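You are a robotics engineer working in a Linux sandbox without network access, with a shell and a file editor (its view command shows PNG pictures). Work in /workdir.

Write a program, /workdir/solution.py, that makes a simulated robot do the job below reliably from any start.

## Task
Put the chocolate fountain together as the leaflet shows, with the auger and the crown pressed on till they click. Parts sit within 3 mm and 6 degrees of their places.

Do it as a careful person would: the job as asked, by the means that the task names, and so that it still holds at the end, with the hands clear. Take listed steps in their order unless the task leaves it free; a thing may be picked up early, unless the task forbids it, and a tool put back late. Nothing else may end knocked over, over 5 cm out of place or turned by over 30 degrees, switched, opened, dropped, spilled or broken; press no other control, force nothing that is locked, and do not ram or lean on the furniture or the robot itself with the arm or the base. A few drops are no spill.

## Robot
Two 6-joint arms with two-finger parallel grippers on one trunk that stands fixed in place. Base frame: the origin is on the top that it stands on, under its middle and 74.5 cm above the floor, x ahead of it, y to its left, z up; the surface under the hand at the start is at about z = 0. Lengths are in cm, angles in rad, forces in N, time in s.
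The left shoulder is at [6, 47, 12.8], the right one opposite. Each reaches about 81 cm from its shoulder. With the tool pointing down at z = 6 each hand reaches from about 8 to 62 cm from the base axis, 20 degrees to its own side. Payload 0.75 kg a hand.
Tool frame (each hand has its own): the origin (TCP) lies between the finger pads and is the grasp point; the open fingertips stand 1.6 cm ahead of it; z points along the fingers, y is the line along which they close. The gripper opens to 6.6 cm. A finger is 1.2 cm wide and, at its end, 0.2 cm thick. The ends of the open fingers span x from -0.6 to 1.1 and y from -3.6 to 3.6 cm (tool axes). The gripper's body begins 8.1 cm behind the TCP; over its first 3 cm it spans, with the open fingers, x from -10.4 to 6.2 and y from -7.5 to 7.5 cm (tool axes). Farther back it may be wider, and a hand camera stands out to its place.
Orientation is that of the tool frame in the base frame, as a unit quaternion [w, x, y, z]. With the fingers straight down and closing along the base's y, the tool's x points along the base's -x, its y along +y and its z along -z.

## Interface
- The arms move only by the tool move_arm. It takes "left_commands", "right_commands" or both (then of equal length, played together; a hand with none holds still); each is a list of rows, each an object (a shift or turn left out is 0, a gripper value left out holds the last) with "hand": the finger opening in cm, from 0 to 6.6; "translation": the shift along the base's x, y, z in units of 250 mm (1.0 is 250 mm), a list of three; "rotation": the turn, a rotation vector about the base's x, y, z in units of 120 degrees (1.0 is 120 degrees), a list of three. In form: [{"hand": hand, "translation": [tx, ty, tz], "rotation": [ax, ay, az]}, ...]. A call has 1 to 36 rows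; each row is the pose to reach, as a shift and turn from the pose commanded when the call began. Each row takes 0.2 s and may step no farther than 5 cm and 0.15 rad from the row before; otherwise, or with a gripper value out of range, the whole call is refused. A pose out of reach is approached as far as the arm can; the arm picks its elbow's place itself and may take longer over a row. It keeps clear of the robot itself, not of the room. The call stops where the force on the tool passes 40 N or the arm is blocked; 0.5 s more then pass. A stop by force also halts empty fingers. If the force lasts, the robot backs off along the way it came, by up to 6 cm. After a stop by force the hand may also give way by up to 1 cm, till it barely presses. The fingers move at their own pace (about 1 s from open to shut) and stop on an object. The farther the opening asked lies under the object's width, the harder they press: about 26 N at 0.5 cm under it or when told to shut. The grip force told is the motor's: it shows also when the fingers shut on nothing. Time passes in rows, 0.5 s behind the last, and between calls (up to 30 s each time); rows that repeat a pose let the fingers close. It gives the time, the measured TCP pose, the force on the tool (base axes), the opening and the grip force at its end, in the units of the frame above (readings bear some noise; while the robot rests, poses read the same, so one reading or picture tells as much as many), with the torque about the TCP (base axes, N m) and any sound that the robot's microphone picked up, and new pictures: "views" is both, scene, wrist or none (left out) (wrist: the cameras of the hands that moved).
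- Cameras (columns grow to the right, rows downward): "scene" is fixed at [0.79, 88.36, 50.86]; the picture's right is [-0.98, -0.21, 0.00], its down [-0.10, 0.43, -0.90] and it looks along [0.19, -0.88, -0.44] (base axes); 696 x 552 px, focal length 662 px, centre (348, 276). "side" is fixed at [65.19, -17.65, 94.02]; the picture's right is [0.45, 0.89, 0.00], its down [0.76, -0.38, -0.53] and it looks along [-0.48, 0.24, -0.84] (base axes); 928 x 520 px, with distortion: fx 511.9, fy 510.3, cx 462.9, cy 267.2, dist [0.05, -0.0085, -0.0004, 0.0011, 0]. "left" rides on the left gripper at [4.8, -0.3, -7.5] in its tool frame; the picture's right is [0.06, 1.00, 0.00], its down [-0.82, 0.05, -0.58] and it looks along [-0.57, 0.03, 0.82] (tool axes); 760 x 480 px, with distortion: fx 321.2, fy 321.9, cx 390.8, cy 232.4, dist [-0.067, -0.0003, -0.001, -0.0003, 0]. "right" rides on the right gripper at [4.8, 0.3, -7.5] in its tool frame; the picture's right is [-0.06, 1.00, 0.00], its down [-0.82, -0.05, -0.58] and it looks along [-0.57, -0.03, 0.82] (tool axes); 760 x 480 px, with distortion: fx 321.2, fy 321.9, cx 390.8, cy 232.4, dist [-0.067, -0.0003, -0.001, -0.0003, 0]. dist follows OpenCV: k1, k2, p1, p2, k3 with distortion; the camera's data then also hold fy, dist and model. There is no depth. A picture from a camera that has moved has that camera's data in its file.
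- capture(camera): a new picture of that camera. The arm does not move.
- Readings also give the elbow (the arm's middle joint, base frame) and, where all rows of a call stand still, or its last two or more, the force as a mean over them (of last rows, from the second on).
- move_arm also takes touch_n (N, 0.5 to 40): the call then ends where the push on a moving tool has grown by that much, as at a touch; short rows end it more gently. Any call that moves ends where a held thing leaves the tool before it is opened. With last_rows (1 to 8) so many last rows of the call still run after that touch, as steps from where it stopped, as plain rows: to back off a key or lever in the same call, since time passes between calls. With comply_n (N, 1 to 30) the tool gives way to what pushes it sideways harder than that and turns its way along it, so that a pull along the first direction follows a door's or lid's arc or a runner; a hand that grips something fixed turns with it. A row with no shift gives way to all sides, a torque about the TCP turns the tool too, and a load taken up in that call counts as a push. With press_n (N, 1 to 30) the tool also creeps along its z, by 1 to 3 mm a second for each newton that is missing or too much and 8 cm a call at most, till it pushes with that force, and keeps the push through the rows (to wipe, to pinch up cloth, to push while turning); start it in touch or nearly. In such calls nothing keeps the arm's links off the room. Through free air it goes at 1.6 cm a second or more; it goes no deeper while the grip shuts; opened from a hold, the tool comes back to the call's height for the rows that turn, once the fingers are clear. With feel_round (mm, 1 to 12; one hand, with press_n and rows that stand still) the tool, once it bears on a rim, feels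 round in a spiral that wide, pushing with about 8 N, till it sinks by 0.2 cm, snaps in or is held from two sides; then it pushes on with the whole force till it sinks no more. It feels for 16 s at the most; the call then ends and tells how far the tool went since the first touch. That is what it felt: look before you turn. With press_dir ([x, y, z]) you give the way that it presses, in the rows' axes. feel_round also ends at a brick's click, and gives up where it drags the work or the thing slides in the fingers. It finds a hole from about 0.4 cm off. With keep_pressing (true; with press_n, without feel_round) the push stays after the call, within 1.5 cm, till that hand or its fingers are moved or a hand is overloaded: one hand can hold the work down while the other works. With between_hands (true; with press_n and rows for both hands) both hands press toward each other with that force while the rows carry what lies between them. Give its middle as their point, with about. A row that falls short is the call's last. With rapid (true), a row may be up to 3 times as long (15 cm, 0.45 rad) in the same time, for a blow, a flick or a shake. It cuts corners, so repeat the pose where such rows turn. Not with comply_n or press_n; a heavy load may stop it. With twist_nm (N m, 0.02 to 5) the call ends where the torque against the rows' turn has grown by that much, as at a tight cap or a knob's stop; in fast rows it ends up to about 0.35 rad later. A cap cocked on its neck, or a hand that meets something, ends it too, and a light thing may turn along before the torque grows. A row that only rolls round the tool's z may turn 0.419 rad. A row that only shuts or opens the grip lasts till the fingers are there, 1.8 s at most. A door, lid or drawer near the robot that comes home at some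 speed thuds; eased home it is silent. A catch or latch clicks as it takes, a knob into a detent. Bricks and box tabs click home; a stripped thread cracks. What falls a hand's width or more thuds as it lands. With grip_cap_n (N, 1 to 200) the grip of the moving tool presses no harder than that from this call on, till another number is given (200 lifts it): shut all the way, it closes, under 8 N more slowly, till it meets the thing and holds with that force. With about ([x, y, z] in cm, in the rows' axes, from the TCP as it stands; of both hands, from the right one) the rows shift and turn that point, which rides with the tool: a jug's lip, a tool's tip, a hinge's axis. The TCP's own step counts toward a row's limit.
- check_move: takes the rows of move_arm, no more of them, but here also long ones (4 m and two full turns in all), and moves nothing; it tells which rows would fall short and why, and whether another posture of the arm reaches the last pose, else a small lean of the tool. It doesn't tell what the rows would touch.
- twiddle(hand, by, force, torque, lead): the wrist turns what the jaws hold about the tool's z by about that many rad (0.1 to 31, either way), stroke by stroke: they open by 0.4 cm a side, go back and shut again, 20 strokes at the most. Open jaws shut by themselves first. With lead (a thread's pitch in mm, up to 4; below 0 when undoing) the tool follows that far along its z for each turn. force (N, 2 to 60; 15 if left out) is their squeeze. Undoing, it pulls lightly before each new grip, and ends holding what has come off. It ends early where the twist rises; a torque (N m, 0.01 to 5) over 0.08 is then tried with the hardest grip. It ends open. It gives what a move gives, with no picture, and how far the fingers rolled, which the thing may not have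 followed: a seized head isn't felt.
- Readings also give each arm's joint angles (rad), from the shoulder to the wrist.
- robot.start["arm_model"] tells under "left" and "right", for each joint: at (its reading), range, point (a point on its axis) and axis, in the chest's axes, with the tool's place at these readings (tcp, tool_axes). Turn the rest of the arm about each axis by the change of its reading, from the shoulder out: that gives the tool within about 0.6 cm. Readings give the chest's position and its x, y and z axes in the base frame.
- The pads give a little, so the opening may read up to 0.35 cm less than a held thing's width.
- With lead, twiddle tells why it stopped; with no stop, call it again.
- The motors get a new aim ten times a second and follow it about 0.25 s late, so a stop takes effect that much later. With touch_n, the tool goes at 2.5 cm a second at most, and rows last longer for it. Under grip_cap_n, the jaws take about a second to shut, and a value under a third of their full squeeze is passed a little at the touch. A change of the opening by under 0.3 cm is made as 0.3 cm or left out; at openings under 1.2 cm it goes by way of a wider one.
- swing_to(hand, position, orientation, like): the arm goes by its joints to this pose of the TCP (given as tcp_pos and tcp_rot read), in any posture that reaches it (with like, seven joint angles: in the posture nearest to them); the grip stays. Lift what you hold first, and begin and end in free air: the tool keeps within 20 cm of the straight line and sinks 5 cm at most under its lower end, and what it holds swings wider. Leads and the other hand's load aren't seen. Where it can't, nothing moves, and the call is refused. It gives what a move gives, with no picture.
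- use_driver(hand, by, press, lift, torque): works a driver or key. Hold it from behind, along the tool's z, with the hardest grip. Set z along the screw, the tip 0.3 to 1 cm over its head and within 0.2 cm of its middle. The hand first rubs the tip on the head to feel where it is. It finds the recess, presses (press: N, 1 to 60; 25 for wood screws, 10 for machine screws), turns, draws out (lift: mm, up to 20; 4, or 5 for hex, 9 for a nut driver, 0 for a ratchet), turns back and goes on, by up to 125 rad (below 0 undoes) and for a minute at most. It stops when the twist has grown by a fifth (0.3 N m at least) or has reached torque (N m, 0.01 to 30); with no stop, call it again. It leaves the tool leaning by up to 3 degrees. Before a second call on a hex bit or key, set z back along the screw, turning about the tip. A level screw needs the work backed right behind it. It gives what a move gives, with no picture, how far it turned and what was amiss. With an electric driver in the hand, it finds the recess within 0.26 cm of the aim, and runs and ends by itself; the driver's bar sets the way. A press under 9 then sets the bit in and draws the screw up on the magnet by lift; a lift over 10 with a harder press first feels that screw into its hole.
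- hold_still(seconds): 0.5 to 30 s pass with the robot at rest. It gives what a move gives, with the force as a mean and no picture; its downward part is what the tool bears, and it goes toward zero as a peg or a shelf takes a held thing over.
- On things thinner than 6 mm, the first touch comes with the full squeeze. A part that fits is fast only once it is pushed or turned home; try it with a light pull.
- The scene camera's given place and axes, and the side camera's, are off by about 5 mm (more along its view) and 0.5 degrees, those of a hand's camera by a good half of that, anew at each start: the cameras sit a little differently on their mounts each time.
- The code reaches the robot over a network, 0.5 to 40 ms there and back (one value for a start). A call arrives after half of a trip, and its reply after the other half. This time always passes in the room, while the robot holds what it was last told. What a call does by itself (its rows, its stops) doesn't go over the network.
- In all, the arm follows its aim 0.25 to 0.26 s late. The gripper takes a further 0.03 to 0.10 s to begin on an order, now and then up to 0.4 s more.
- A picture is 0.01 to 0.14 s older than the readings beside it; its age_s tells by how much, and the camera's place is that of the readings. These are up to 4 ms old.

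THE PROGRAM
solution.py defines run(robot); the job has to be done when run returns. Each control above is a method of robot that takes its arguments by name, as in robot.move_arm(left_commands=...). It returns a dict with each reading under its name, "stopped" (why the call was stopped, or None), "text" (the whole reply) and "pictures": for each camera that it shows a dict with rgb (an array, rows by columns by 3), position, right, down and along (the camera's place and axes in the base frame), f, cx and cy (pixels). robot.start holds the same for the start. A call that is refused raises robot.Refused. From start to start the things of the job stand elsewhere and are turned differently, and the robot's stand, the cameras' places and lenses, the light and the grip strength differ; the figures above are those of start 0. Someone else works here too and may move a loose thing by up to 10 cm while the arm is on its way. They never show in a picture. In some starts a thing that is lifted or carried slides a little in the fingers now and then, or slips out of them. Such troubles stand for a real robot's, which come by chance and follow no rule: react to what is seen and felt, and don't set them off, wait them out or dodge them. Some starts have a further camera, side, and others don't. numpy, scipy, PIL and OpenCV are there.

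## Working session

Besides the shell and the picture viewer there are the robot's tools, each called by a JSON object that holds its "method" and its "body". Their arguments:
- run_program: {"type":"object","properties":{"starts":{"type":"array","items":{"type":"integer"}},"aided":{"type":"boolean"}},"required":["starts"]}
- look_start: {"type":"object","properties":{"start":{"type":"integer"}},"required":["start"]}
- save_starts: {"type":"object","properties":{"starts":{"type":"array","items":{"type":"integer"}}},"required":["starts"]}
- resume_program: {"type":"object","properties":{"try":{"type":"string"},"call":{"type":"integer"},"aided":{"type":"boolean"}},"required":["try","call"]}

Start 0 reads:
time: 0.0
left_tcp_pos: [27.97, 21.64, 31.59]
left_tcp_rot: [-0.004, 0.002, 1.0, 0.005]
left_wrist_force: [0.1, 0.7, -0.3]
left_wrist_torque: [-0.01, 0.04, -0.02]
left_gripper_width: 6.61
left_gripper_force: 0.1
left_joint angles: [0.855, -0.031, 0.0, 1.312, 0.002, 1.873, 0.853]
left_elbow: [9.3, 43.21, 42.98]
right_tcp_pos: [28.62, -3.96, 26.64]
right_tcp_rot: [-0.004, -0.002, 1.0, -0.007]
right_wrist_force: [0.4, -0.6, -0.3]
right_wrist_torque: [0.02, -0.01, 0.03]
right_gripper_width: 6.61
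right_gripper_force: 0.1
right_joint angles: [1.086, 0.583, 0.0, 0.574, 0.002, 2.0, 1.082]
right_elbow: [16.01, -28.0, 34.6]
chest position: [-0.0, 0.0, 12.8]
chest axes: [[1.0, -0.0004, 0.0], [0.0004, 1.0, 0.0], [0.0, 0.0, 1.0]]
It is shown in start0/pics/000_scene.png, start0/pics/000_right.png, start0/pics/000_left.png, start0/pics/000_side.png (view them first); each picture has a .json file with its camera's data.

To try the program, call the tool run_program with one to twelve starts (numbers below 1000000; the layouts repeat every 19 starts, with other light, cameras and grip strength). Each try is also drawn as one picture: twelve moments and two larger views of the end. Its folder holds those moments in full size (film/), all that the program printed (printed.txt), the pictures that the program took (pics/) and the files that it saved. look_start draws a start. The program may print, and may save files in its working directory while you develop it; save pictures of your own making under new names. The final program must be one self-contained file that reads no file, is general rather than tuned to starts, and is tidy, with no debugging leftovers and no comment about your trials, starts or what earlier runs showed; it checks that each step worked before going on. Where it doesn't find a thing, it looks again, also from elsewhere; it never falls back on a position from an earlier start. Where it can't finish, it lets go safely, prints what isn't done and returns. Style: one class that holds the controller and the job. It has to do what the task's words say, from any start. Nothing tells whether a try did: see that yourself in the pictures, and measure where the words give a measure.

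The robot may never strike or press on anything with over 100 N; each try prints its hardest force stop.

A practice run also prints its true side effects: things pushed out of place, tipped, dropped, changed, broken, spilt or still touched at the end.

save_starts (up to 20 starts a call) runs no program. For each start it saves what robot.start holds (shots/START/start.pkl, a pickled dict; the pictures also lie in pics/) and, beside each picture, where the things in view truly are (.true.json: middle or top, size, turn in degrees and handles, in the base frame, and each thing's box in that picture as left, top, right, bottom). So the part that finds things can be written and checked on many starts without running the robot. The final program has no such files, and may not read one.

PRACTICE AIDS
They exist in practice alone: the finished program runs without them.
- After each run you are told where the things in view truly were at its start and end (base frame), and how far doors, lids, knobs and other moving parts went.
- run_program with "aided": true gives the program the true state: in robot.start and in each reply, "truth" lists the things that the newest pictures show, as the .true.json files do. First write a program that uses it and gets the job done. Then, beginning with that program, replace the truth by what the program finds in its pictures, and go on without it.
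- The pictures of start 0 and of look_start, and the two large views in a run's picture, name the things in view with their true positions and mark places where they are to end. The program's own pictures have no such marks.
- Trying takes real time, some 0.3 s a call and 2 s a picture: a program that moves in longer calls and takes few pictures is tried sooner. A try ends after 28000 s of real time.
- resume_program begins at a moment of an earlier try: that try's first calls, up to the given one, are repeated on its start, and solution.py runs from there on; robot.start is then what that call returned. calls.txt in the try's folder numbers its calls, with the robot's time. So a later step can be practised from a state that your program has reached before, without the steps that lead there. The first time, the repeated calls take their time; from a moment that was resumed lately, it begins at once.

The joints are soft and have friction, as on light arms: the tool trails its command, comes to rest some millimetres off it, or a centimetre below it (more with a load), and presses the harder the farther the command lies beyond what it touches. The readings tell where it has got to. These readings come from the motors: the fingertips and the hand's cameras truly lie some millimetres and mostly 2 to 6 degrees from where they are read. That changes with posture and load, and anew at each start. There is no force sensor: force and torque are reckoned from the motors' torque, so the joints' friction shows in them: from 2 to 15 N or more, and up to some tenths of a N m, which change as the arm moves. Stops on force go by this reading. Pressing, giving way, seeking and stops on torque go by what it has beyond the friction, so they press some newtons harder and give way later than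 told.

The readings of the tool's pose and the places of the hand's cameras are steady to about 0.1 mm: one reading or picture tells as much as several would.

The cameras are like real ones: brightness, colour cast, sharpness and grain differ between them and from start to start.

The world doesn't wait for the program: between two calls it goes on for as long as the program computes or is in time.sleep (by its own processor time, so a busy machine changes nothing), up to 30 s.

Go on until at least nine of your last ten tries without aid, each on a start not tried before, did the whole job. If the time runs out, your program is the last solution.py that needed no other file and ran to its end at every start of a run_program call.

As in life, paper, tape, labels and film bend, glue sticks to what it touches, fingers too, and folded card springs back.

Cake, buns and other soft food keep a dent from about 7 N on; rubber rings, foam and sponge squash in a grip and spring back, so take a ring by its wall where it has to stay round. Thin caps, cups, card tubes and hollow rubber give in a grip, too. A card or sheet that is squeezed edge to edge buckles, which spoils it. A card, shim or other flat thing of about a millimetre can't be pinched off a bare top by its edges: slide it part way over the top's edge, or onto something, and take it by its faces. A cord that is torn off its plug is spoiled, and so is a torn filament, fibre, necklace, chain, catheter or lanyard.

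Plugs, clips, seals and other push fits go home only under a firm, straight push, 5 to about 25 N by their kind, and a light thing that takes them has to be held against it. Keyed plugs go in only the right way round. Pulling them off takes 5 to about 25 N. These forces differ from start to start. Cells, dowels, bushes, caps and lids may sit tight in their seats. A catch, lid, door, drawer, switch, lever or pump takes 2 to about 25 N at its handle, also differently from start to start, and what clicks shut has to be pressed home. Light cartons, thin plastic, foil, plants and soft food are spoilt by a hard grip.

```bash
cd /workdir; ls -laR . | head -50; cat start0/pics/*.json; nproc; free -g; python3 -V; python3 -c "import cv2, scipy, numpy; print(cv2.__version__, scipy.__version__, numpy.__version__)"
```

```text
.:
total 16
drwxr-xr-x  4 agent agent 4096 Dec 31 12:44 .
drwxr-xr-x 22 root  root  4096 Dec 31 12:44 ..
drwxr-xr-x  2 agent agent 4096 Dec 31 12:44 pics
drwxr-xr-x  3 agent agent 4096 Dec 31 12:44 start0

./pics:
total 8
drwxr-xr-x 2 agent agent 4096 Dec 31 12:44 .
drwxr-xr-x 4 agent agent 4096 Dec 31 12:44 ..

./start0:
total 12
drwxr-xr-x 3 agent agent 4096 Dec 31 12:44 .
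drwxr-xr-x 4 agent agent 4096 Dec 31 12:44 ..
drwxr-xr-x 2 agent agent 4096 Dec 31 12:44 pics

./start0/pics:
total 2120
drwxr-xr-x 2 agent agent   4096 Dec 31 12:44 .
drwxr-xr-x 3 agent agent   4096 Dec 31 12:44 ..
-rw-r--r-- 1 agent agent    271 Jan  1  1970 000_left.json
-rw-r--r-- 1 agent agent 419294 Jan  1  1970 000_left.png
-rw-r--r-- 1 agent agent    275 Jan  1  1970 000_right.json
-rw-r--r-- 1 agent agent 514844 Jan  1  1970 000_right.png
-rw-r--r-- 1 agent agent    195 Jan  1  1970 000_scene.json
-rw-r--r-- 1 agent agent 544233 Jan  1  1970 000_scene.png
-rw-r--r-- 1 agent agent    270 Jan  1  1970 000_side.json
-rw-r--r-- 1 agent agent 660450 Jan  1  1970 000_side.png
{"position": [23.21, 21.38, 39.06], "right": [-0.0563, 0.9983, 0.01], "down": [0.8221, 0.0407, 0.5679], "along": [0.5666, 0.0401, -0.823], "f": 321.2, "cx": 390.8, "cy": 232.4, "fy": 321.9, "dist": [-0.067, -0.0003, -0.001, -0.0003, 0], "model": "radial", "age_s": 0.085}{"position": [24.01, -3.42, 34.13], "right": [0.0568, 0.9983, -0.0135], "down": [0.8224, -0.039, 0.5676], "along": [0.5661, -0.0433, -0.8231], "f": 321.2, "cx": 390.8, "cy": 232.4, "fy": 321.9, "dist": [-0.067, -0.0003, -0.001, -0.0003, 0], "model": "radial", "age_s": 0.102}{"position": [0.79, 88.36, 50.86], "right": [-0.9767, -0.2147, 0.0], "down": [-0.0951, 0.4325, -0.8966], "along": [0.1925, -0.8757, -0.4428], "f": 661.8, "cx": 348.0, "cy": 276.0, "age_s": 0.077}{"position": [65.19, -17.65, 94.02], "right": [0.4469, 0.8946, 0.0], "down": [0.7559, -0.3776, -0.5348], "along": [-0.4784, 0.239, -0.845], "f": 511.9, "cx": 462.9, "cy": 267.2, "fy": 510.3, "dist": [0.05, -0.0085, -0.0004, 0.0011, 0], "model": "radial", "age_s": 0.083}2
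               total        used        free      shared  buff/cache   available
Mem:               3           0           3           0           0           3
Swap:              0           0           0
Python 3.13.15
4.12.0 1.16.1 2.3.5
```

View /workdir/start0/pics/000_scene.png

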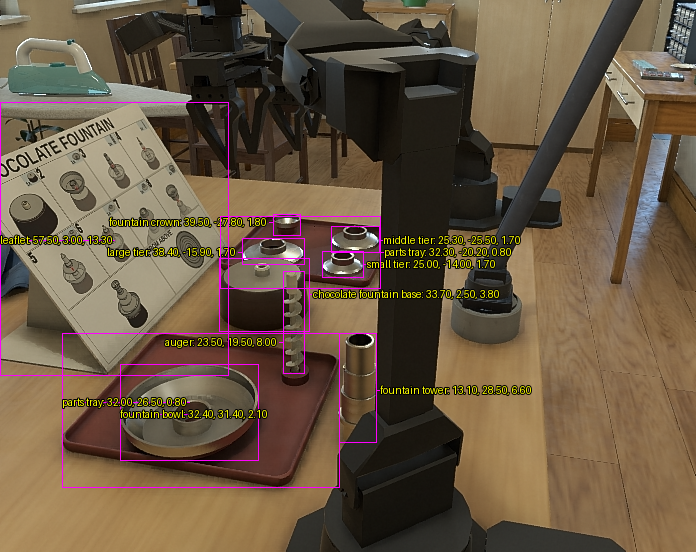

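View /workdir/start0/pics/000_right.png

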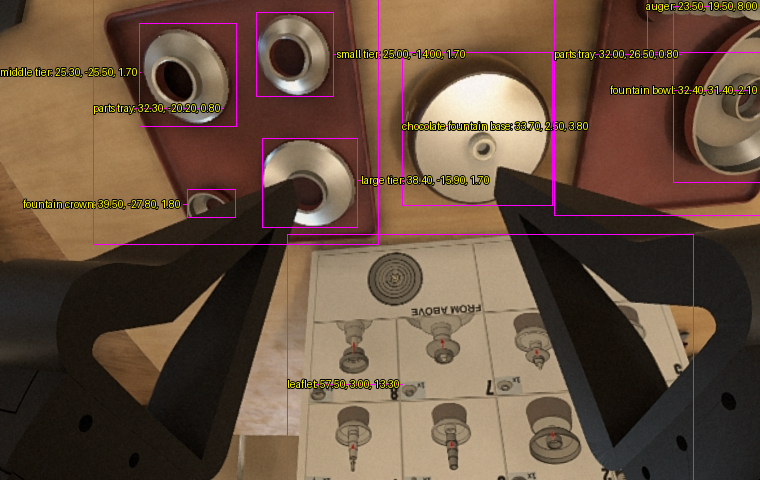

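View /workdir/start0/pics/000_left.png

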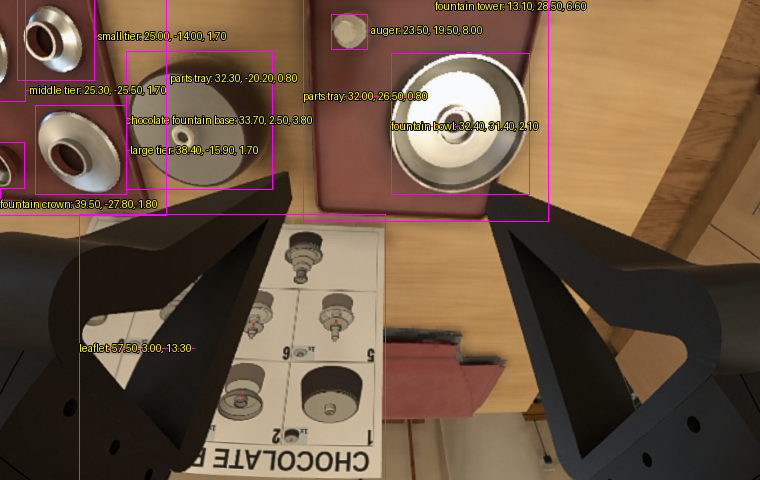

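View /workdir/start0/pics/000_side.png

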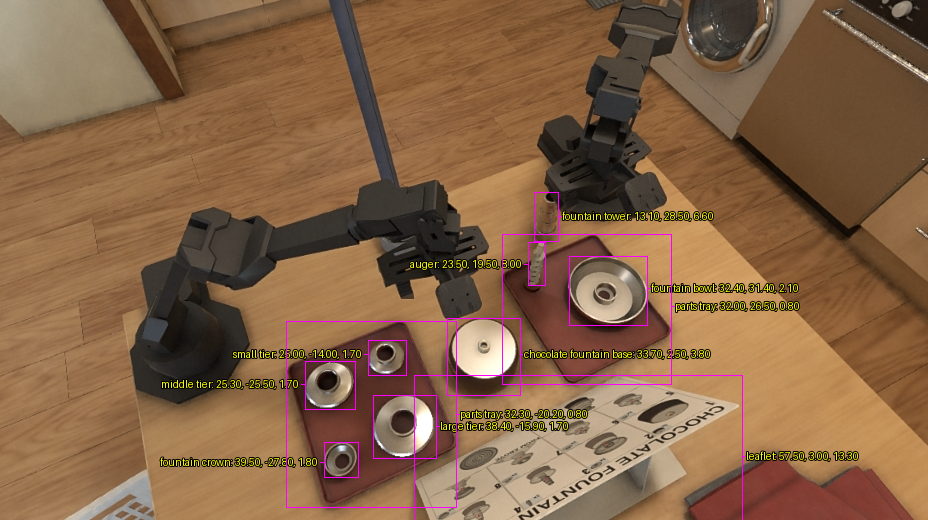

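{"method": "save_starts", "body": {"starts": [0,1,2,3,4,5,6,7,8,9,10,11,12,13,14,15,16,17,18,19]}}

```text
shots/0: start.pkl, pics/000_scene.true.json, pics/000_right.true.json, pics/000_left.true.json, pics/000_side.true.json
shots/1: start.pkl, pics/000_scene.true.json, pics/000_right.true.json, pics/000_left.true.json, pics/000_side.true.json
shots/2: start.pkl, pics/000_scene.true.json, pics/000_right.true.json, pics/000_left.true.json, pics/000_side.true.json
shots/3: start.pkl, pics/000_scene.true.json, pics/000_right.true.json, pics/000_left.true.json, pics/000_side.true.json
shots/4: start.pkl, pics/000_scene.true.json, pics/000_right.true.json, pics/000_left.true.json, pics/000_side.true.json
shots/5: start.pkl, pics/000_scene.true.json, pics/000_right.true.json, pics/000_left.true.json, pics/000_side.true.json
shots/6: start.pkl, pics/000_scene.true.json, pics/000_right.true.json, pics/000_left.true.json, pics/000_side.true.json
shots/7: start.pkl, pics/000_scene.true.json, pics/000_right.true.json, pics/000_left.true.json, pics/000_side.true.json
shots/8: start.pkl, pics/000_scene.true.json, pics/000_right.true.json, pics/000_left.true.json, pics/000_side.true.json
shots/9: start.pkl, pics/000_scene.true.json, pics/000_right.true.json, pics/000_left.true.json, pics/000_side.true.json
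shots/10: start.pkl, pics/000_scene.true.json, pics/000_right.true.json, pics/000_left.true.json, pics/000_side.true.json
shots/11: start.pkl, pics/000_scene.true.json, pics/000_right.true.json, pics/000_left.true.json, pics/000_side.true.json
shots/12: start.pkl, pics/000_scene.true.json, pics/000_right.true.json, pics/000_left.true.json, pics/000_side.true.json
shots/13: start.pkl, pics/000_scene.true.json, pics/000_right.true.json, pics/000_left.true.json, pics/000_side.true.json
shots/14: start.pkl, pics/000_scene.true.json, pics/000_right.true.json, pics/000_left.true.json, pics/000_side.true.json
shots/15: start.pkl, pics/000_scene.true.json, pics/000_right.true.json, pics/000_left.true.json, pics/000_side.true.json
shots/16: start.pkl, pics/000_scene.true.json, pics/000_right.true.json, pics/000_left.true.json, pics/000_side.true.json
shots/17: start.pkl, pics/000_scene.true.json, pics/000_right.true.json, pics/000_left.true.json, pics/000_side.true.json
shots/18: start.pkl, pics/000_scene.true.json, pics/000_right.true.json, pics/000_left.true.json, pics/000_side.true.json
shots/19: start.pkl, pics/000_scene.true.json, pics/000_right.true.json, pics/000_left.true.json, pics/000_side.true.json
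```

```bash
cd /workdir; ls -R shots/0 shots/1; cat shots/0/pics/000_side.true.json; echo; cat shots/0/pics/000_scene.true.json; python3 -c "
import pickle
d=pickle.load(open('shots/0/start.pkl','rb'))
for k,v in d.items():
    if k=='pictures':
        for c,p in v.items(): print(c,{kk:(vv if kk!='rgb' else vv.shape) for kk,vv in p.items()})
    else: print(k,repr(v))
"; pip list 2>/dev/null; which gcc g++ cc
```

```text
shots/0:
pics
start.pkl

shots/0/pics:
000_left.json
000_left.png
000_left.true.json
000_right.json
000_right.png
000_right.true.json
000_scene.json
000_scene.png
000_scene.true.json
000_side.json
000_side.png
000_side.true.json

shots/1:
pics
start.pkl

shots/1/pics:
000_left.json
000_left.png
000_left.true.json
000_right.json
000_right.png
000_right.true.json
000_scene.json
000_scene.png
000_scene.true.json
000_side.json
000_side.png
000_side.true.json
{"time_s": 0.0, "things": [{"name": "chocolate fountain base", "centre": [33.7, 2.5, 3.8], "size": [14.0, 14.0, 7.6], "yaw": -9.0, "tilt": 0, "foot_top_z": [0.0, 7.6], "box": [447, 318, 520, 395]}, {"name": "fountain bowl", "centre": [32.4, 31.4, 2.1], "size": [15.5, 15.5, 3.4], "yaw": -13.0, "tilt": 0, "foot_top_z": [0.4, 3.8], "box": [569, 256, 647, 325]}, {"name": "fountain tower", "centre": [13.1, 28.5, 6.6], "size": [4.7, 4.7, 13.2], "yaw": 48.0, "tilt": 0, "foot_top_z": [0.0, 13.2], "box": [534, 192, 558, 241]}, {"name": "large tier", "centre": [38.4, -15.9, 1.7], "size": [11.2, 11.2, 2.5], "yaw": -92.0, "tilt": 0, "foot_top_z": [0.4, 2.9], "box": [373, 395, 436, 458]}, {"name": "middle tier", "centre": [25.3, -25.5, 1.7], "size": [9.2, 9.2, 2.5], "yaw": -92.0, "tilt": 0, "foot_top_z": [0.4, 2.9], "box": [305, 361, 355, 409]}, {"name": "small tier", "centre": [25.0, -14.0, 1.7], "size": [7.2, 7.2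, 2.5], "yaw": -92.0, "tilt": 0, "foot_top_z": [0.4, 2.9], "box": [368, 340, 406, 375]}, {"name": "auger", "centre": [23.5, 19.5, 8.0], "size": [2.3, 2.3, 15.2], "yaw": -90.0, "tilt": 0, "foot_top_z": [0.4, 15.6], "box": [528, 242, 545, 285]}, {"name": "fountain crown", "centre": [39.5, -27.8, 1.8], "size": [5.4, 5.4, 2.7], "yaw": 17.0, "tilt": 0, "foot_top_z": [0.4, 3.1], "box": [324, 442, 358, 477]}, {"name": "parts tray", "centre": [32.3, -20.2, 0.8], "size": [24.0, 27.0, 1.5], "yaw": -92.0, "tilt": 0, "foot_top_z": [0.0, 1.5], "box": [286, 321, 456, 507]}, {"name": "parts tray", "centre": [32.0, 26.5, 0.8], "size": [24.0, 27.0, 1.6], "yaw": -90.0, "tilt": 0, "foot_top_z": [0.0, 1.6], "box": [502, 234, 671, 384]}, {"name": "leaflet", "centre": [57.5, 3.0, 13.3], "size": [42.0, 19.3, 26.5], "yaw": -90.0, "tilt": 0, "foot_top_z": [0.0, 26.5], "box": [414, 375, 742, 538]}]}
{"time_s": 0.0, "things": [{"name": "chocolate fountain base", "centre": [33.7, 2.5, 3.8], "size": [14.0, 14.0, 7.6], "yaw": -9.0, "tilt": 0, "foot_top_z": [0.0, 7.6], "box": [219, 258, 309, 331]}, {"name": "fountain bowl", "centre": [32.4, 31.4, 2.1], "size": [15.5, 15.5, 3.4], "yaw": -13.0, "tilt": 0, "foot_top_z": [0.4, 3.8], "box": [120, 364, 258, 460]}, {"name": "fountain tower", "centre": [13.1, 28.5, 6.6], "size": [4.7, 4.7, 13.2], "yaw": 48.0, "tilt": 0, "foot_top_z": [0.0, 13.2], "box": [339, 333, 376, 442]}, {"name": "large tier", "centre": [38.4, -15.9, 1.7], "size": [11.2, 11.2, 2.5], "yaw": -92.0, "tilt": 0, "foot_top_z": [0.4, 2.9], "box": [242, 238, 304, 264]}, {"name": "middle tier", "centre": [25.3, -25.5, 1.7], "size": [9.2, 9.2, 2.5], "yaw": -92.0, "tilt": 0, "foot_top_z": [0.4, 2.9], "box": [331, 226, 379, 252]}, {"name": "small tier", "centre": [25.0, -14.0, 1.7], "size": [7.2, 7.2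, 2.5], "yaw": -92.0, "tilt": 0, "foot_top_z": [0.4, 2.9], "box": [322, 251, 363, 277]}, {"name": "auger", "centre": [23.5, 19.5, 8.0], "size": [2.3, 2.3, 15.2], "yaw": -90.0, "tilt": 0, "foot_top_z": [0.4, 15.6], "box": [283, 271, 304, 373]}, {"name": "fountain crown", "centre": [39.5, -27.8, 1.8], "size": [5.4, 5.4, 2.7], "yaw": 17.0, "tilt": 0, "foot_top_z": [0.4, 3.1], "box": [273, 214, 300, 235]}, {"name": "parts tray", "centre": [32.3, -20.2, 0.8], "size": [24.0, 27.0, 1.5], "yaw": -92.0, "tilt": 0, "foot_top_z": [0.0, 1.5], "box": [220, 216, 380, 288]}, {"name": "parts tray", "centre": [32.0, 26.5, 0.8], "size": [24.0, 27.0, 1.6], "yaw": -90.0, "tilt": 0, "foot_top_z": [0.0, 1.6], "box": [62, 333, 339, 487]}, {"name": "leaflet", "centre": [57.5, 3.0, 13.3], "size": [42.0, 19.3, 26.5], "yaw": -90.0, "tilt": 0, "foot_top_z": [0.0, 26.5], "box": [0, 102, 228, 375]}]}stopped None
text 'time: 0.0\nleft_tcp_pos: [27.97, 21.64, 31.59]\nleft_tcp_rot: [-0.004, 0.002, 1.0, 0.005]\nleft_wrist_force: [0.1, 0.7, -0.3]\nleft_wrist_torque: [-0.01, 0.04, -0.02]\nleft_gripper_width: 6.61\nleft_gripper_force: 0.1\nleft_joint angles: [0.855, -0.031, 0.0, 1.312, 0.002, 1.873, 0.853]\nleft_elbow: [9.3, 43.21, 42.98]\nright_tcp_pos: [28.62, -3.96, 26.64]\nright_tcp_rot: [-0.004, -0.002, 1.0, -0.007]\nright_wrist_force: [0.4, -0.6, -0.3]\nright_wrist_torque: [0.02, -0.01, 0.03]\nright_gripper_width: 6.61\nright_gripper_force: 0.1\nright_joint angles: [1.086, 0.583, 0.0, 0.574, 0.002, 2.0, 1.082]\nright_elbow: [16.01, -28.0, 34.6]\nchest position: [-0.0, 0.0, 12.8]\nchest axes: [[1.0, -0.0004, 0.0], [0.0004, 1.0, 0.0], [0.0, 0.0, 1.0]]'
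time 0.0
left_tcp_pos [27.97, 21.64, 31.59]
left_tcp_rot [-0.004, 0.002, 1.0, 0.005]
left_wrist_force [0.1, 0.7, -0.3]
left_wrist_torque [-0.01, 0.04, -0.02]
left_gripper_width 6.61
left_gripper_force 0.1
left_joint angles [0.855, -0.031, 0.0, 1.312, 0.002, 1.873, 0.853]
left_elbow [9.3, 43.21, 42.98]
right_tcp_pos [28.62, -3.96, 26.64]
right_tcp_rot [-0.004, -0.002, 1.0, -0.007]
right_wrist_force [0.4, -0.6, -0.3]
right_wrist_torque [0.02, -0.01, 0.03]
right_gripper_width 6.61
right_gripper_force 0.1
right_joint angles [1.086, 0.583, 0.0, 0.574, 0.002, 2.0, 1.082]
right_elbow [16.01, -28.0, 34.6]
chest position [-0.0, 0.0, 12.8]
chest axes [[1.0, -0.0004, 0.0], [0.0004, 1.0, 0.0], [0.0, 0.0, 1.0]]
scene {'position': array([ 0.79, 88.36, 50.86]), 'right': array([-0.9767, -0.2147,  0.    ]), 'down': array([-0.0951,  0.4325, -0.8966]), 'along': array([ 0.1925, -0.8757, -0.4428]), 'f': 661.8, 'cx': 348.0, 'cy': 276.0, 'age_s': 0.077, 'rgb': (552, 696, 3)}
right {'position': array([24.01, -3.42, 34.13]), 'right': array([ 0.0568,  0.9983, -0.0135]), 'down': array([ 0.8224, -0.039 ,  0.5676]), 'along': array([ 0.5661, -0.0433, -0.8231]), 'f': 321.2, 'cx': 390.8, 'cy': 232.4, 'fy': 321.9, 'dist': array([-0.067 , -0.0003, -0.001 , -0.0003,  0.    ]), 'model': 'radial', 'age_s': 0.102, 'rgb': (480, 760, 3)}
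left {'position': array([23.21, 21.38, 39.06]), 'right': array([-0.0563,  0.9983,  0.01  ]), 'down': array([0.8221, 0.0407, 0.5679]), 'along': array([ 0.5666,  0.0401, -0.823 ]), 'f': 321.2, 'cx': 390.8, 'cy': 232.4, 'fy': 321.9, 'dist': array([-0.067 , -0.0003, -0.001 , -0.0003,  0.    ]), 'model': 'radial', 'age_s': 0.085, 'rgb': (480, 760, 3)}
side {'position': array([ 65.19, -17.65,  94.02]), 'right': array([0.4469, 0.8946, 0.    ]), 'down': array([ 0.7559, -0.3776, -0.5348]), 'along': array([-0.4784,  0.239 , -0.845 ]), 'f': 511.9, 'cx': 462.9, 'cy': 267.2, 'fy': 510.3, 'dist': array([ 0.05  , -0.0085, -0.0004,  0.0011,  0.    ]), 'model': 'radial', 'age_s': 0.083, 'rgb': (520, 928, 3)}
arm_model {'left': {'at': [0.85591, -0.03089, 0.0, 1.31214, 0.00122, 1.87256, 0.85294], 'range': [[-3.05433, 3.05433], [-1.81514, 1.22173], [0.0, 0.0], [0.03491, 3.10669], [-3.05433, 3.05433], [-1.8326, 2.19911], [-3.05433, 3.05433]], 'point': [[6.0, 47.0, -4.8], [6.0, 47.0, 0.0], [6.0, 47.0, 0.0], [9.3, 43.2, 30.17], [21.86, 28.73, 35.88], [28.14, 21.49, 38.74], [28.05, 21.58, 28.27]], 'axis': [[0.0, 0.0, -1.0], [0.7552, 0.6555, 0.0], [0.0, 0.0, 0.0], [0.7552, 0.6555, 0.0], [-0.6283, 0.7237, -0.2855], [0.7554, 0.6553, -0.0011], [0.0089, -0.0085, 0.9999]], 'slides': [False, False, False, False, False, False, False], 'tcp': [27.97, 21.66, 18.77], 'tool_axes': [[-1.0, 0.0024, 0.0081], [0.0025, 1.0, 0.0085], [-0.0081, 0.0085, -0.9999]]}, 'right': {'at': [1.08629, 0.58294, 0.0, 0.57491, 0.00192, 2.00085, 1.08228], 'range': [[-3.05433, 3.05433], [-1.81514, 1.22173], [0.0, 0.0], [0.03491, 3.10669], [-3.05433, 3.05433], [-1.8326, 2.19911], [-3.05433, 3.05433]], 'point': [[6.0, -47.0, -4.8], [6.0, -47.0, 0.0], [6.0, -47.0, 0.0], [16.01, -27.99, 21.77], [24.54, -11.78, 29.8], [28.8, -3.67, 33.82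], [28.7, -3.82, 23.34]], 'axis': [[0.0, 0.0, 1.0], [-0.8849, 0.4657, 0.0], [0.0, 0.0, 0.0], [-0.8849, 0.4657, 0.0], [0.4266, 0.8105, 0.4014], [-0.8853, 0.4651, 0.0017], [-0.0094, -0.0143, -0.9999]], 'slides': [False, False, False, False, False, False, False], 'tcp': [28.62, -3.96, 13.84], 'tool_axes': [[-1.0, -0.0039, 0.0087], [-0.0041, 0.9999, -0.0142], [-0.0086, -0.0143, -0.9999]]}}which: no gcc in (/usr/local/sbin:/usr/local/bin:/usr/sbin:/usr/bin:/sbin:/bin)
which: no g++ in (/usr/local/sbin:/usr/local/bin:/usr/sbin:/usr/bin:/sbin:/bin)
which: no cc in (/usr/local/sbin:/usr/local/bin:/usr/sbin:/usr/bin:/sbin:/bin)
```

```bash
cd /workdir; mkdir -p v; python3 - <<'E'
import pickle,numpy as np,cv2
ims=[]
for s in range(20):
    d=pickle.load(open(f'shots/{s}/start.pkl','rb'))
    ims.append(cv2.resize(d['pictures']['scene']['rgb'],(400,317),interpolation=cv2.INTER_AREA))
M=np.vstack([np.hstack(ims[i*5:i*5+5]) for i in range(4)])
cv2.imwrite('v/scenes.png',M[...,::-1])
ims=[]
for s in range(20):
    d=pickle.load(open(f'shots/{s}/start.pkl','rb'))
    ims.append(cv2.resize(d['pictures']['right' if s%2 else 'left']['rgb'],(475,300),interpolation=cv2.INTER_AREA))
M=np.vstack([np.hstack(ims[i*4:i*4+4]) for i in range(5)])
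cv2.imwrite('v/wrists.png',M[...,::-1])
E
```

```text
(no output)
```

View /workdir/v/scenes.png

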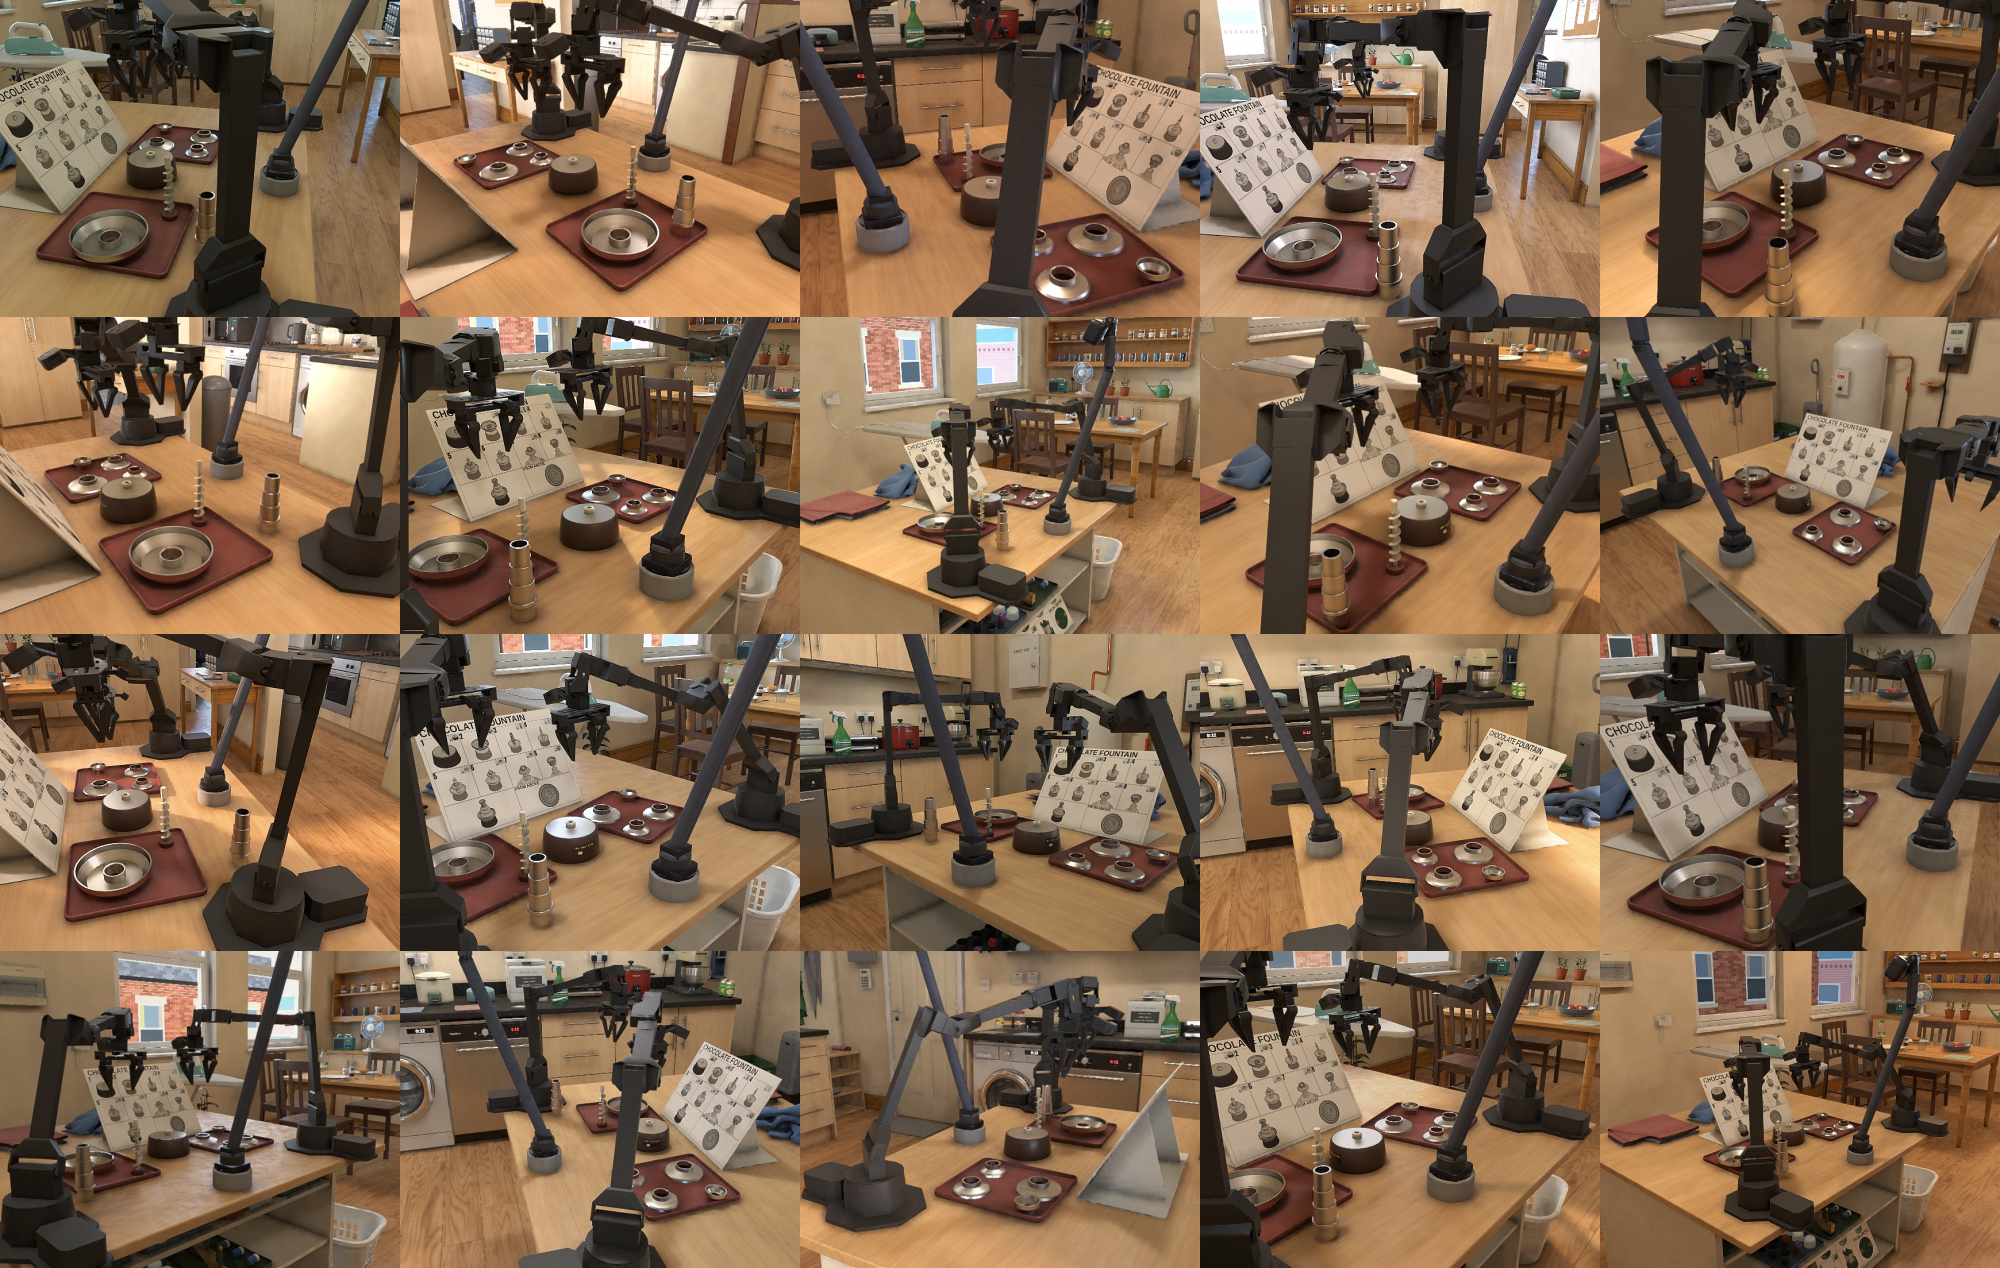

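View /workdir/v/wrists.png

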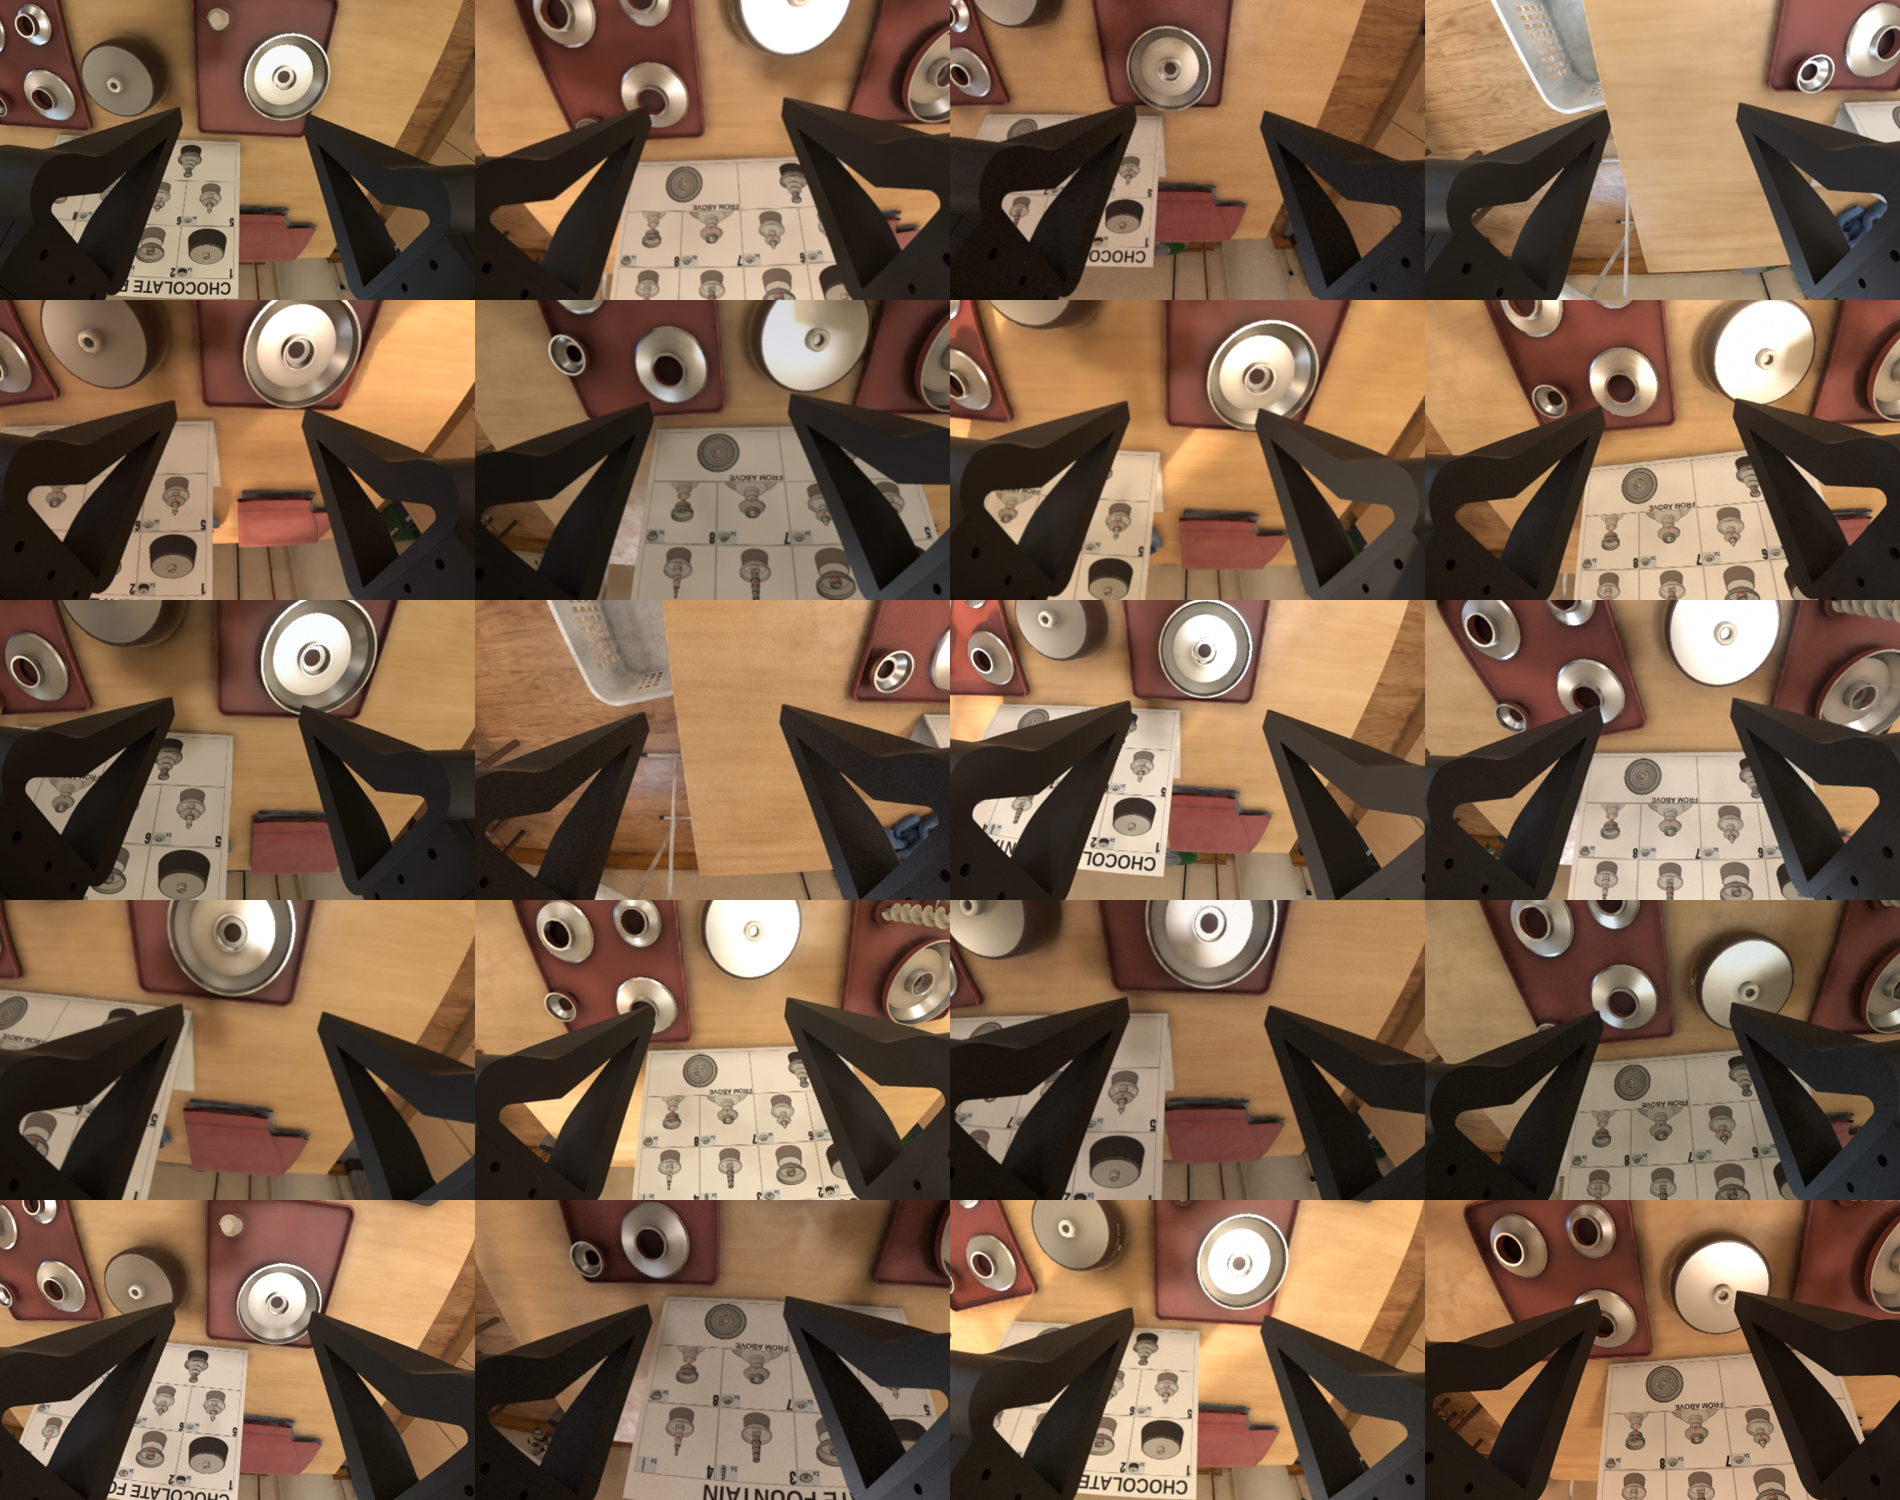

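```bash
cd /workdir; mkdir -p dev; cat > dev/base.py <<'E'
import numpy as np, pickle, time
from scipy.spatial.transform import Rotation as Rot
def q2R(q): return Rot.from_quat([q[1],q[2],q[3],q[0]]).as_matrix()
DOWN=np.array([[-1,0,0],[0,1,0],[0,0,-1.]])
def Rz(a): return Rot.from_rotvec([0,0,np.radians(a)]).as_matrix()
def Ry(a): return Rot.from_rotvec([0,np.radians(a),0]).as_matrix()
def Rx(a): return Rot.from_rotvec([np.radians(a),0,0]).as_matrix()
def tool(yaw=0,pitch=0):
    # pitch>0: fingers lean forward (towards heading)
    return Rz(yaw)@Ry(-pitch)@DOWN
class B:
    def __init__(s,robot):
        s.r=robot; s.last=robot.start; s.log=[]
        s.cmd={h:(np.array(s.last[h+'_tcp_pos'],float),q2R(s.last[h+'_tcp_rot'])) for h in('left','right')}
    def pose(s,h): return np.array(s.last[h+'_tcp_pos'],float),q2R(s.last[h+'_tcp_rot'])
    def go(s,h,p=None,R=None,hand=None,step=3.,hold=1,**kw):
        p0,R0=s.cmd[h]
        p=p0 if p is None else np.array(p,float); R=R0 if R is None else R
        rv=Rot.from_matrix(R@R0.T).as_rotvec(); d=p-p0
        n=int(max(1,np.ceil(np.linalg.norm(d)/step),np.ceil(np.linalg.norm(rv)/.12)))
        rows=[]
        for i in list(range(1,n+1))+[n]*hold:
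            row={'translation':list(d*i/n/25),'rotation':list(rv*i/n/np.radians(120))}
            if hand is not None: row['hand']=hand
            rows.append(row)
        s.last=s.r.move_arm(**{h+'_commands':rows},**kw)
        s.cmd[h]=(p,R)
        pm,Rm=s.pose(h)
        print(h,'t',s.last['time'],'cmd',p.round(2),'err',(pm-p).round(2),'rerr',np.degrees(Rot.from_matrix(Rm@R.T).as_rotvec()).round(1),'F',s.last[h+'_wrist_force'],'w',s.last[h+'_gripper_width'],s.last['stopped'],s.last[h+'_joint angles'])
        return s.last
    def snap(s,cam,tag=''):
        r=s.r.capture(camera=cam)
        s.log.append({'tag':tag,'cam':cam,'reply':r,'last':{k:v for k,v in s.last.items() if k!='pictures'}})
        return r
    def save(s): pickle.dump(s.log,open('log.pkl','wb'))
E
cat > dev/e1.py <<'E'
def run(robot):
    b=B(robot)
    print(robot.start.keys()); print(robot.start.get('truth'))
    b.go('left',[25,35,32],tool(0,0))
    print(b.last['text'])
    b.go('right',[30,-5,27],tool(0,25))
    r=b.snap('right'); print(r.keys(), r['text'], r.get('truth'))
    b.go('right',[40,-7,27],tool(0,30)); b.snap('right')
    b.go('right',[40,10,27],tool(0,30)); b.snap('right')
    b.go('right',[44,-7,31],tool(0,45)); b.snap('right')
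    b.go('right',[44,3,31],tool(0,45)); b.snap('right')
    b.go('right',[44,13,31],tool(0,45)); b.snap('right')
    b.go('right',[42,-7,24],tool(0,45)); b.snap('right')
    b.go('right',[42,3,24],tool(0,45)); b.snap('right')
    b.go('right',[42,13,24],tool(0,45)); b.snap('right')
    b.go('right',[33,2.5,22],tool(0,0)); b.snap('right')
    b.go('right',[33,2.5,12],tool(0,0)); b.snap('right')
    b.go('right',[33,2.5,20],tool(0,0))
    b.go('right',[25,-14,20],tool(0,0))
    b.go('right',[25,-14,7],tool(0,0)); b.snap('right')
    b.go('right',[25,-25.5,7],tool(0,0)); b.snap('right')
    b.go('right',[39,-27.8,7],tool(0,0)); b.snap('right')
    b.go('right',[38,-16,7],tool(0,0)); b.snap('right')
    b.go('right',[30,-25,25],tool(0,0)); b.snap('right')
    b.go('left',[31,31.4,12],tool(0,0)); b.snap('left')
    b.go('left',[31,31.4,25],tool(0,0));
    b.go('left',[23,19.5,21],tool(0,0)); b.snap('left')
    b.go('left',[17,19.5,21],tool(0,0)); b.snap('left')
    b.go('left',[13,28.5,21],tool(-60,0)); b.snap('left')
    b.snap('scene'); b.snap('side')
    b.save()
E
cat dev/base.py dev/e1.py > solution.py
```

```text
(no output)
```

{"method": "run_program", "body": {"starts": [0], "aided": true}}

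```text
start 0: the program ran to its end; ended at 42 s after 46 calls; force stops 0; side effects: none; picture: runs/002_start0/film.png
truly, at the start (base frame, cm): chocolate fountain base middle [33.7, 2.5, 3.8], turned -9.0 degrees; fountain bowl middle [32.4, 31.4, 2.1], turned -13.0 degrees; fountain tower middle [13.1, 28.5, 6.6], turned 48.0 degrees; large tier middle [38.4, -15.9, 1.7], turned -92.0 degrees; middle tier middle [25.3, -25.5, 1.7], turned -92.0 degrees; small tier middle [25.0, -14.0, 1.7], turned -92.0 degrees; auger middle [23.5, 19.5, 8.0], turned -90.0 degrees; fountain crown middle [39.5, -27.8, 1.8], turned 17.0 degrees; parts tray middle [32.3, -20.2, 0.8], turned -92.0 degrees; parts tray middle [32.0, 26.5, 0.8], turned -90.0 degrees; leaflet middle [57.5, 3.0, 13.3], turned -90.0 degrees
truly, at the end (base frame, cm): chocolate fountain base middle [33.7, 2.5, 3.8], turned -9.0 degrees; fountain bowl middle [32.4, 31.4, 2.1], turned -13.0 degrees; fountain tower middle [13.1, 28.5, 6.6], turned 48.0 degrees; large tier middle [38.4, -15.9, 1.7], turned -92.0 degrees; middle tier middle [25.3, -25.5, 1.7], turned -92.0 degrees; small tier middle [25.0, -14.0, 1.7], turned -92.0 degrees; auger middle [23.5, 19.5, 8.0], turned -90.0 degrees; fountain crown middle [39.5, -27.8, 1.8], turned 17.0 degrees; parts tray middle [32.0, 26.5, 0.8], turned -90.0 degrees; parts tray middle [32.3, -20.2, 0.8], turned -92.0 degrees
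 ] F [-4.6, -8.6, -3.2] w 6.61 None [1.016, 0.182, 0.0, 1.492, -0.723, 1.1, 1.213]
right t 16.4 cmd [42. 13. 24.] err [ -0.22 -14.78  -0.09] rerr [ 0.1 -0.   0.9] F [-6.1, -11.2, -4.5] w 6.61 None [1.122, 0.517, 0.0, 0.983, -0.714, 1.3, 1.18]
right t 18.6 cmd [33.   2.5 22. ] err [  0.   -14.51  -0.59] rerr [-0.1  0.5  0.1] F [7.3, 10.1, 1.7] w 6.61 None [0.911, 0.293, 0.0, 1.223, 0.005, 1.632, 0.909]
right t 20.1 cmd [33.   2.5 12. ] err [ -0.29 -14.83   0.64] rerr [ 0.8 -0.2  0.2] F [1.0, 0.6, 3.3] w 6.61 None [0.911, 0.293, 0.0, 1.518, 0.005, 1.316, 0.908]
right t 21.5 cmd [33.   2.5 20. ] err [ -0.18 -14.8   -0.82] rerr [-0.7  0.9  0.1] F [1.0, 2.4, -4.6] w 6.61 None [0.911, 0.288, 0.0, 1.307, 0.005, 1.566, 0.908]
right t 23.6 cmd [ 25. -14.  20.] err [-1.000e-02 -1.468e+01  3.500e-01] rerr [0.5 0.1 0.1] F [5.3, 5.5, 1.0] w 6.61 None [0.761, -0.312, 0.0, 1.979, 0.009, 1.471, 0.757]
right t 25.3 cmd [ 25. -14.   7.] err [ -0.29 -14.84   0.73] rerr [ 0.9 -0.3  0.2] F [0.3, 0.2, 3.7] w 6.61 None [0.764, -0.19, 0.0, 2.311, 0.01, 1.005, 0.756]
right t 26.8 cmd [ 25.  -25.5   7. ] err [ -0.23 -14.7    0.55] rerr [0.9 0.1 0.2] F [6.5, 2.6, -0.9] w 6.61 None [0.332, -0.391, 0.0, 2.496, 0.019, 1.033, 0.316]
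right t 28.6 cmd [ 39.  -27.8   7. ] err [ -0.65 -14.71   0.41] rerr [ 0.9  0.2 -0.1] F [-7.7, -0.2, -0.8] w 6.61 None [0.127, 0.03, 0.0, 2.073, 0.019, 1.042, 0.119]
right t 30.1 cmd [ 38. -16.   7.] err [ -0.56 -14.94   0.42] rerr [0.8 0.3 0.1] F [-6.7, -4.2, -1.1] w 6.61 None [0.464, 0.106, 0.0, 1.974, 0.016, 1.059, 0.454]
right t 32.4 cmd [ 30. -25.  25.] err [ -0.23 -14.67  -0.09] rerr [ 0.5  0.9 -0.1] F [0.9, 1.0, -5.6] w 6.61 None [0.288, -0.353, 0.0, 1.862, 0.014, 1.646, 0.291]
left t 34.8 cmd [31.  31.4 12. ] err [-0.21  0.13  0.39] rerr [-0.5 -0.3  0. ] F [0.4, 0.1, 3.3] w 6.61 None [0.553, -0.159, 0.0, 2.105, 0.007, 1.187, 0.552]
left t 36.5 cmd [31.  31.4 25. ] err [-0.09  0.08 -0.45] rerr [0.1 0.9 0. ] F [0.1, -0.2, -4.4] w 6.61 None [0.553, -0.208, 0.0, 1.74, 0.007, 1.623, 0.552]
left t 38.2 cmd [23.  19.5 21. ] err [-0.11  0.39  0.17] rerr [-0.1  0.   0. ] F [-1.2, 1.7, 0.8] w 6.61 None [1.012, -0.131, 0.0, 1.775, 0.002, 1.496, 1.012]
left t 39.4 cmd [17.  19.5 21. ] err [ 0.06  0.16 -0.07] rerr [0.5 0.1 0. ] F [4.0, -7.0, 3.8] w 6.61 None [1.187, -0.204, 0.0, 1.857, -0.002, 1.496, 1.187]
left t 41.9 cmd [13.  28.5 21. ] err [-0.05  0.01  0.17] rerr [-0.5  0.5  0.4] F [0.9, -4.9, 1.7] w 6.61 None [1.199, -0.539, 0.0, 2.126, 0.01, 1.552, 0.157]
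```

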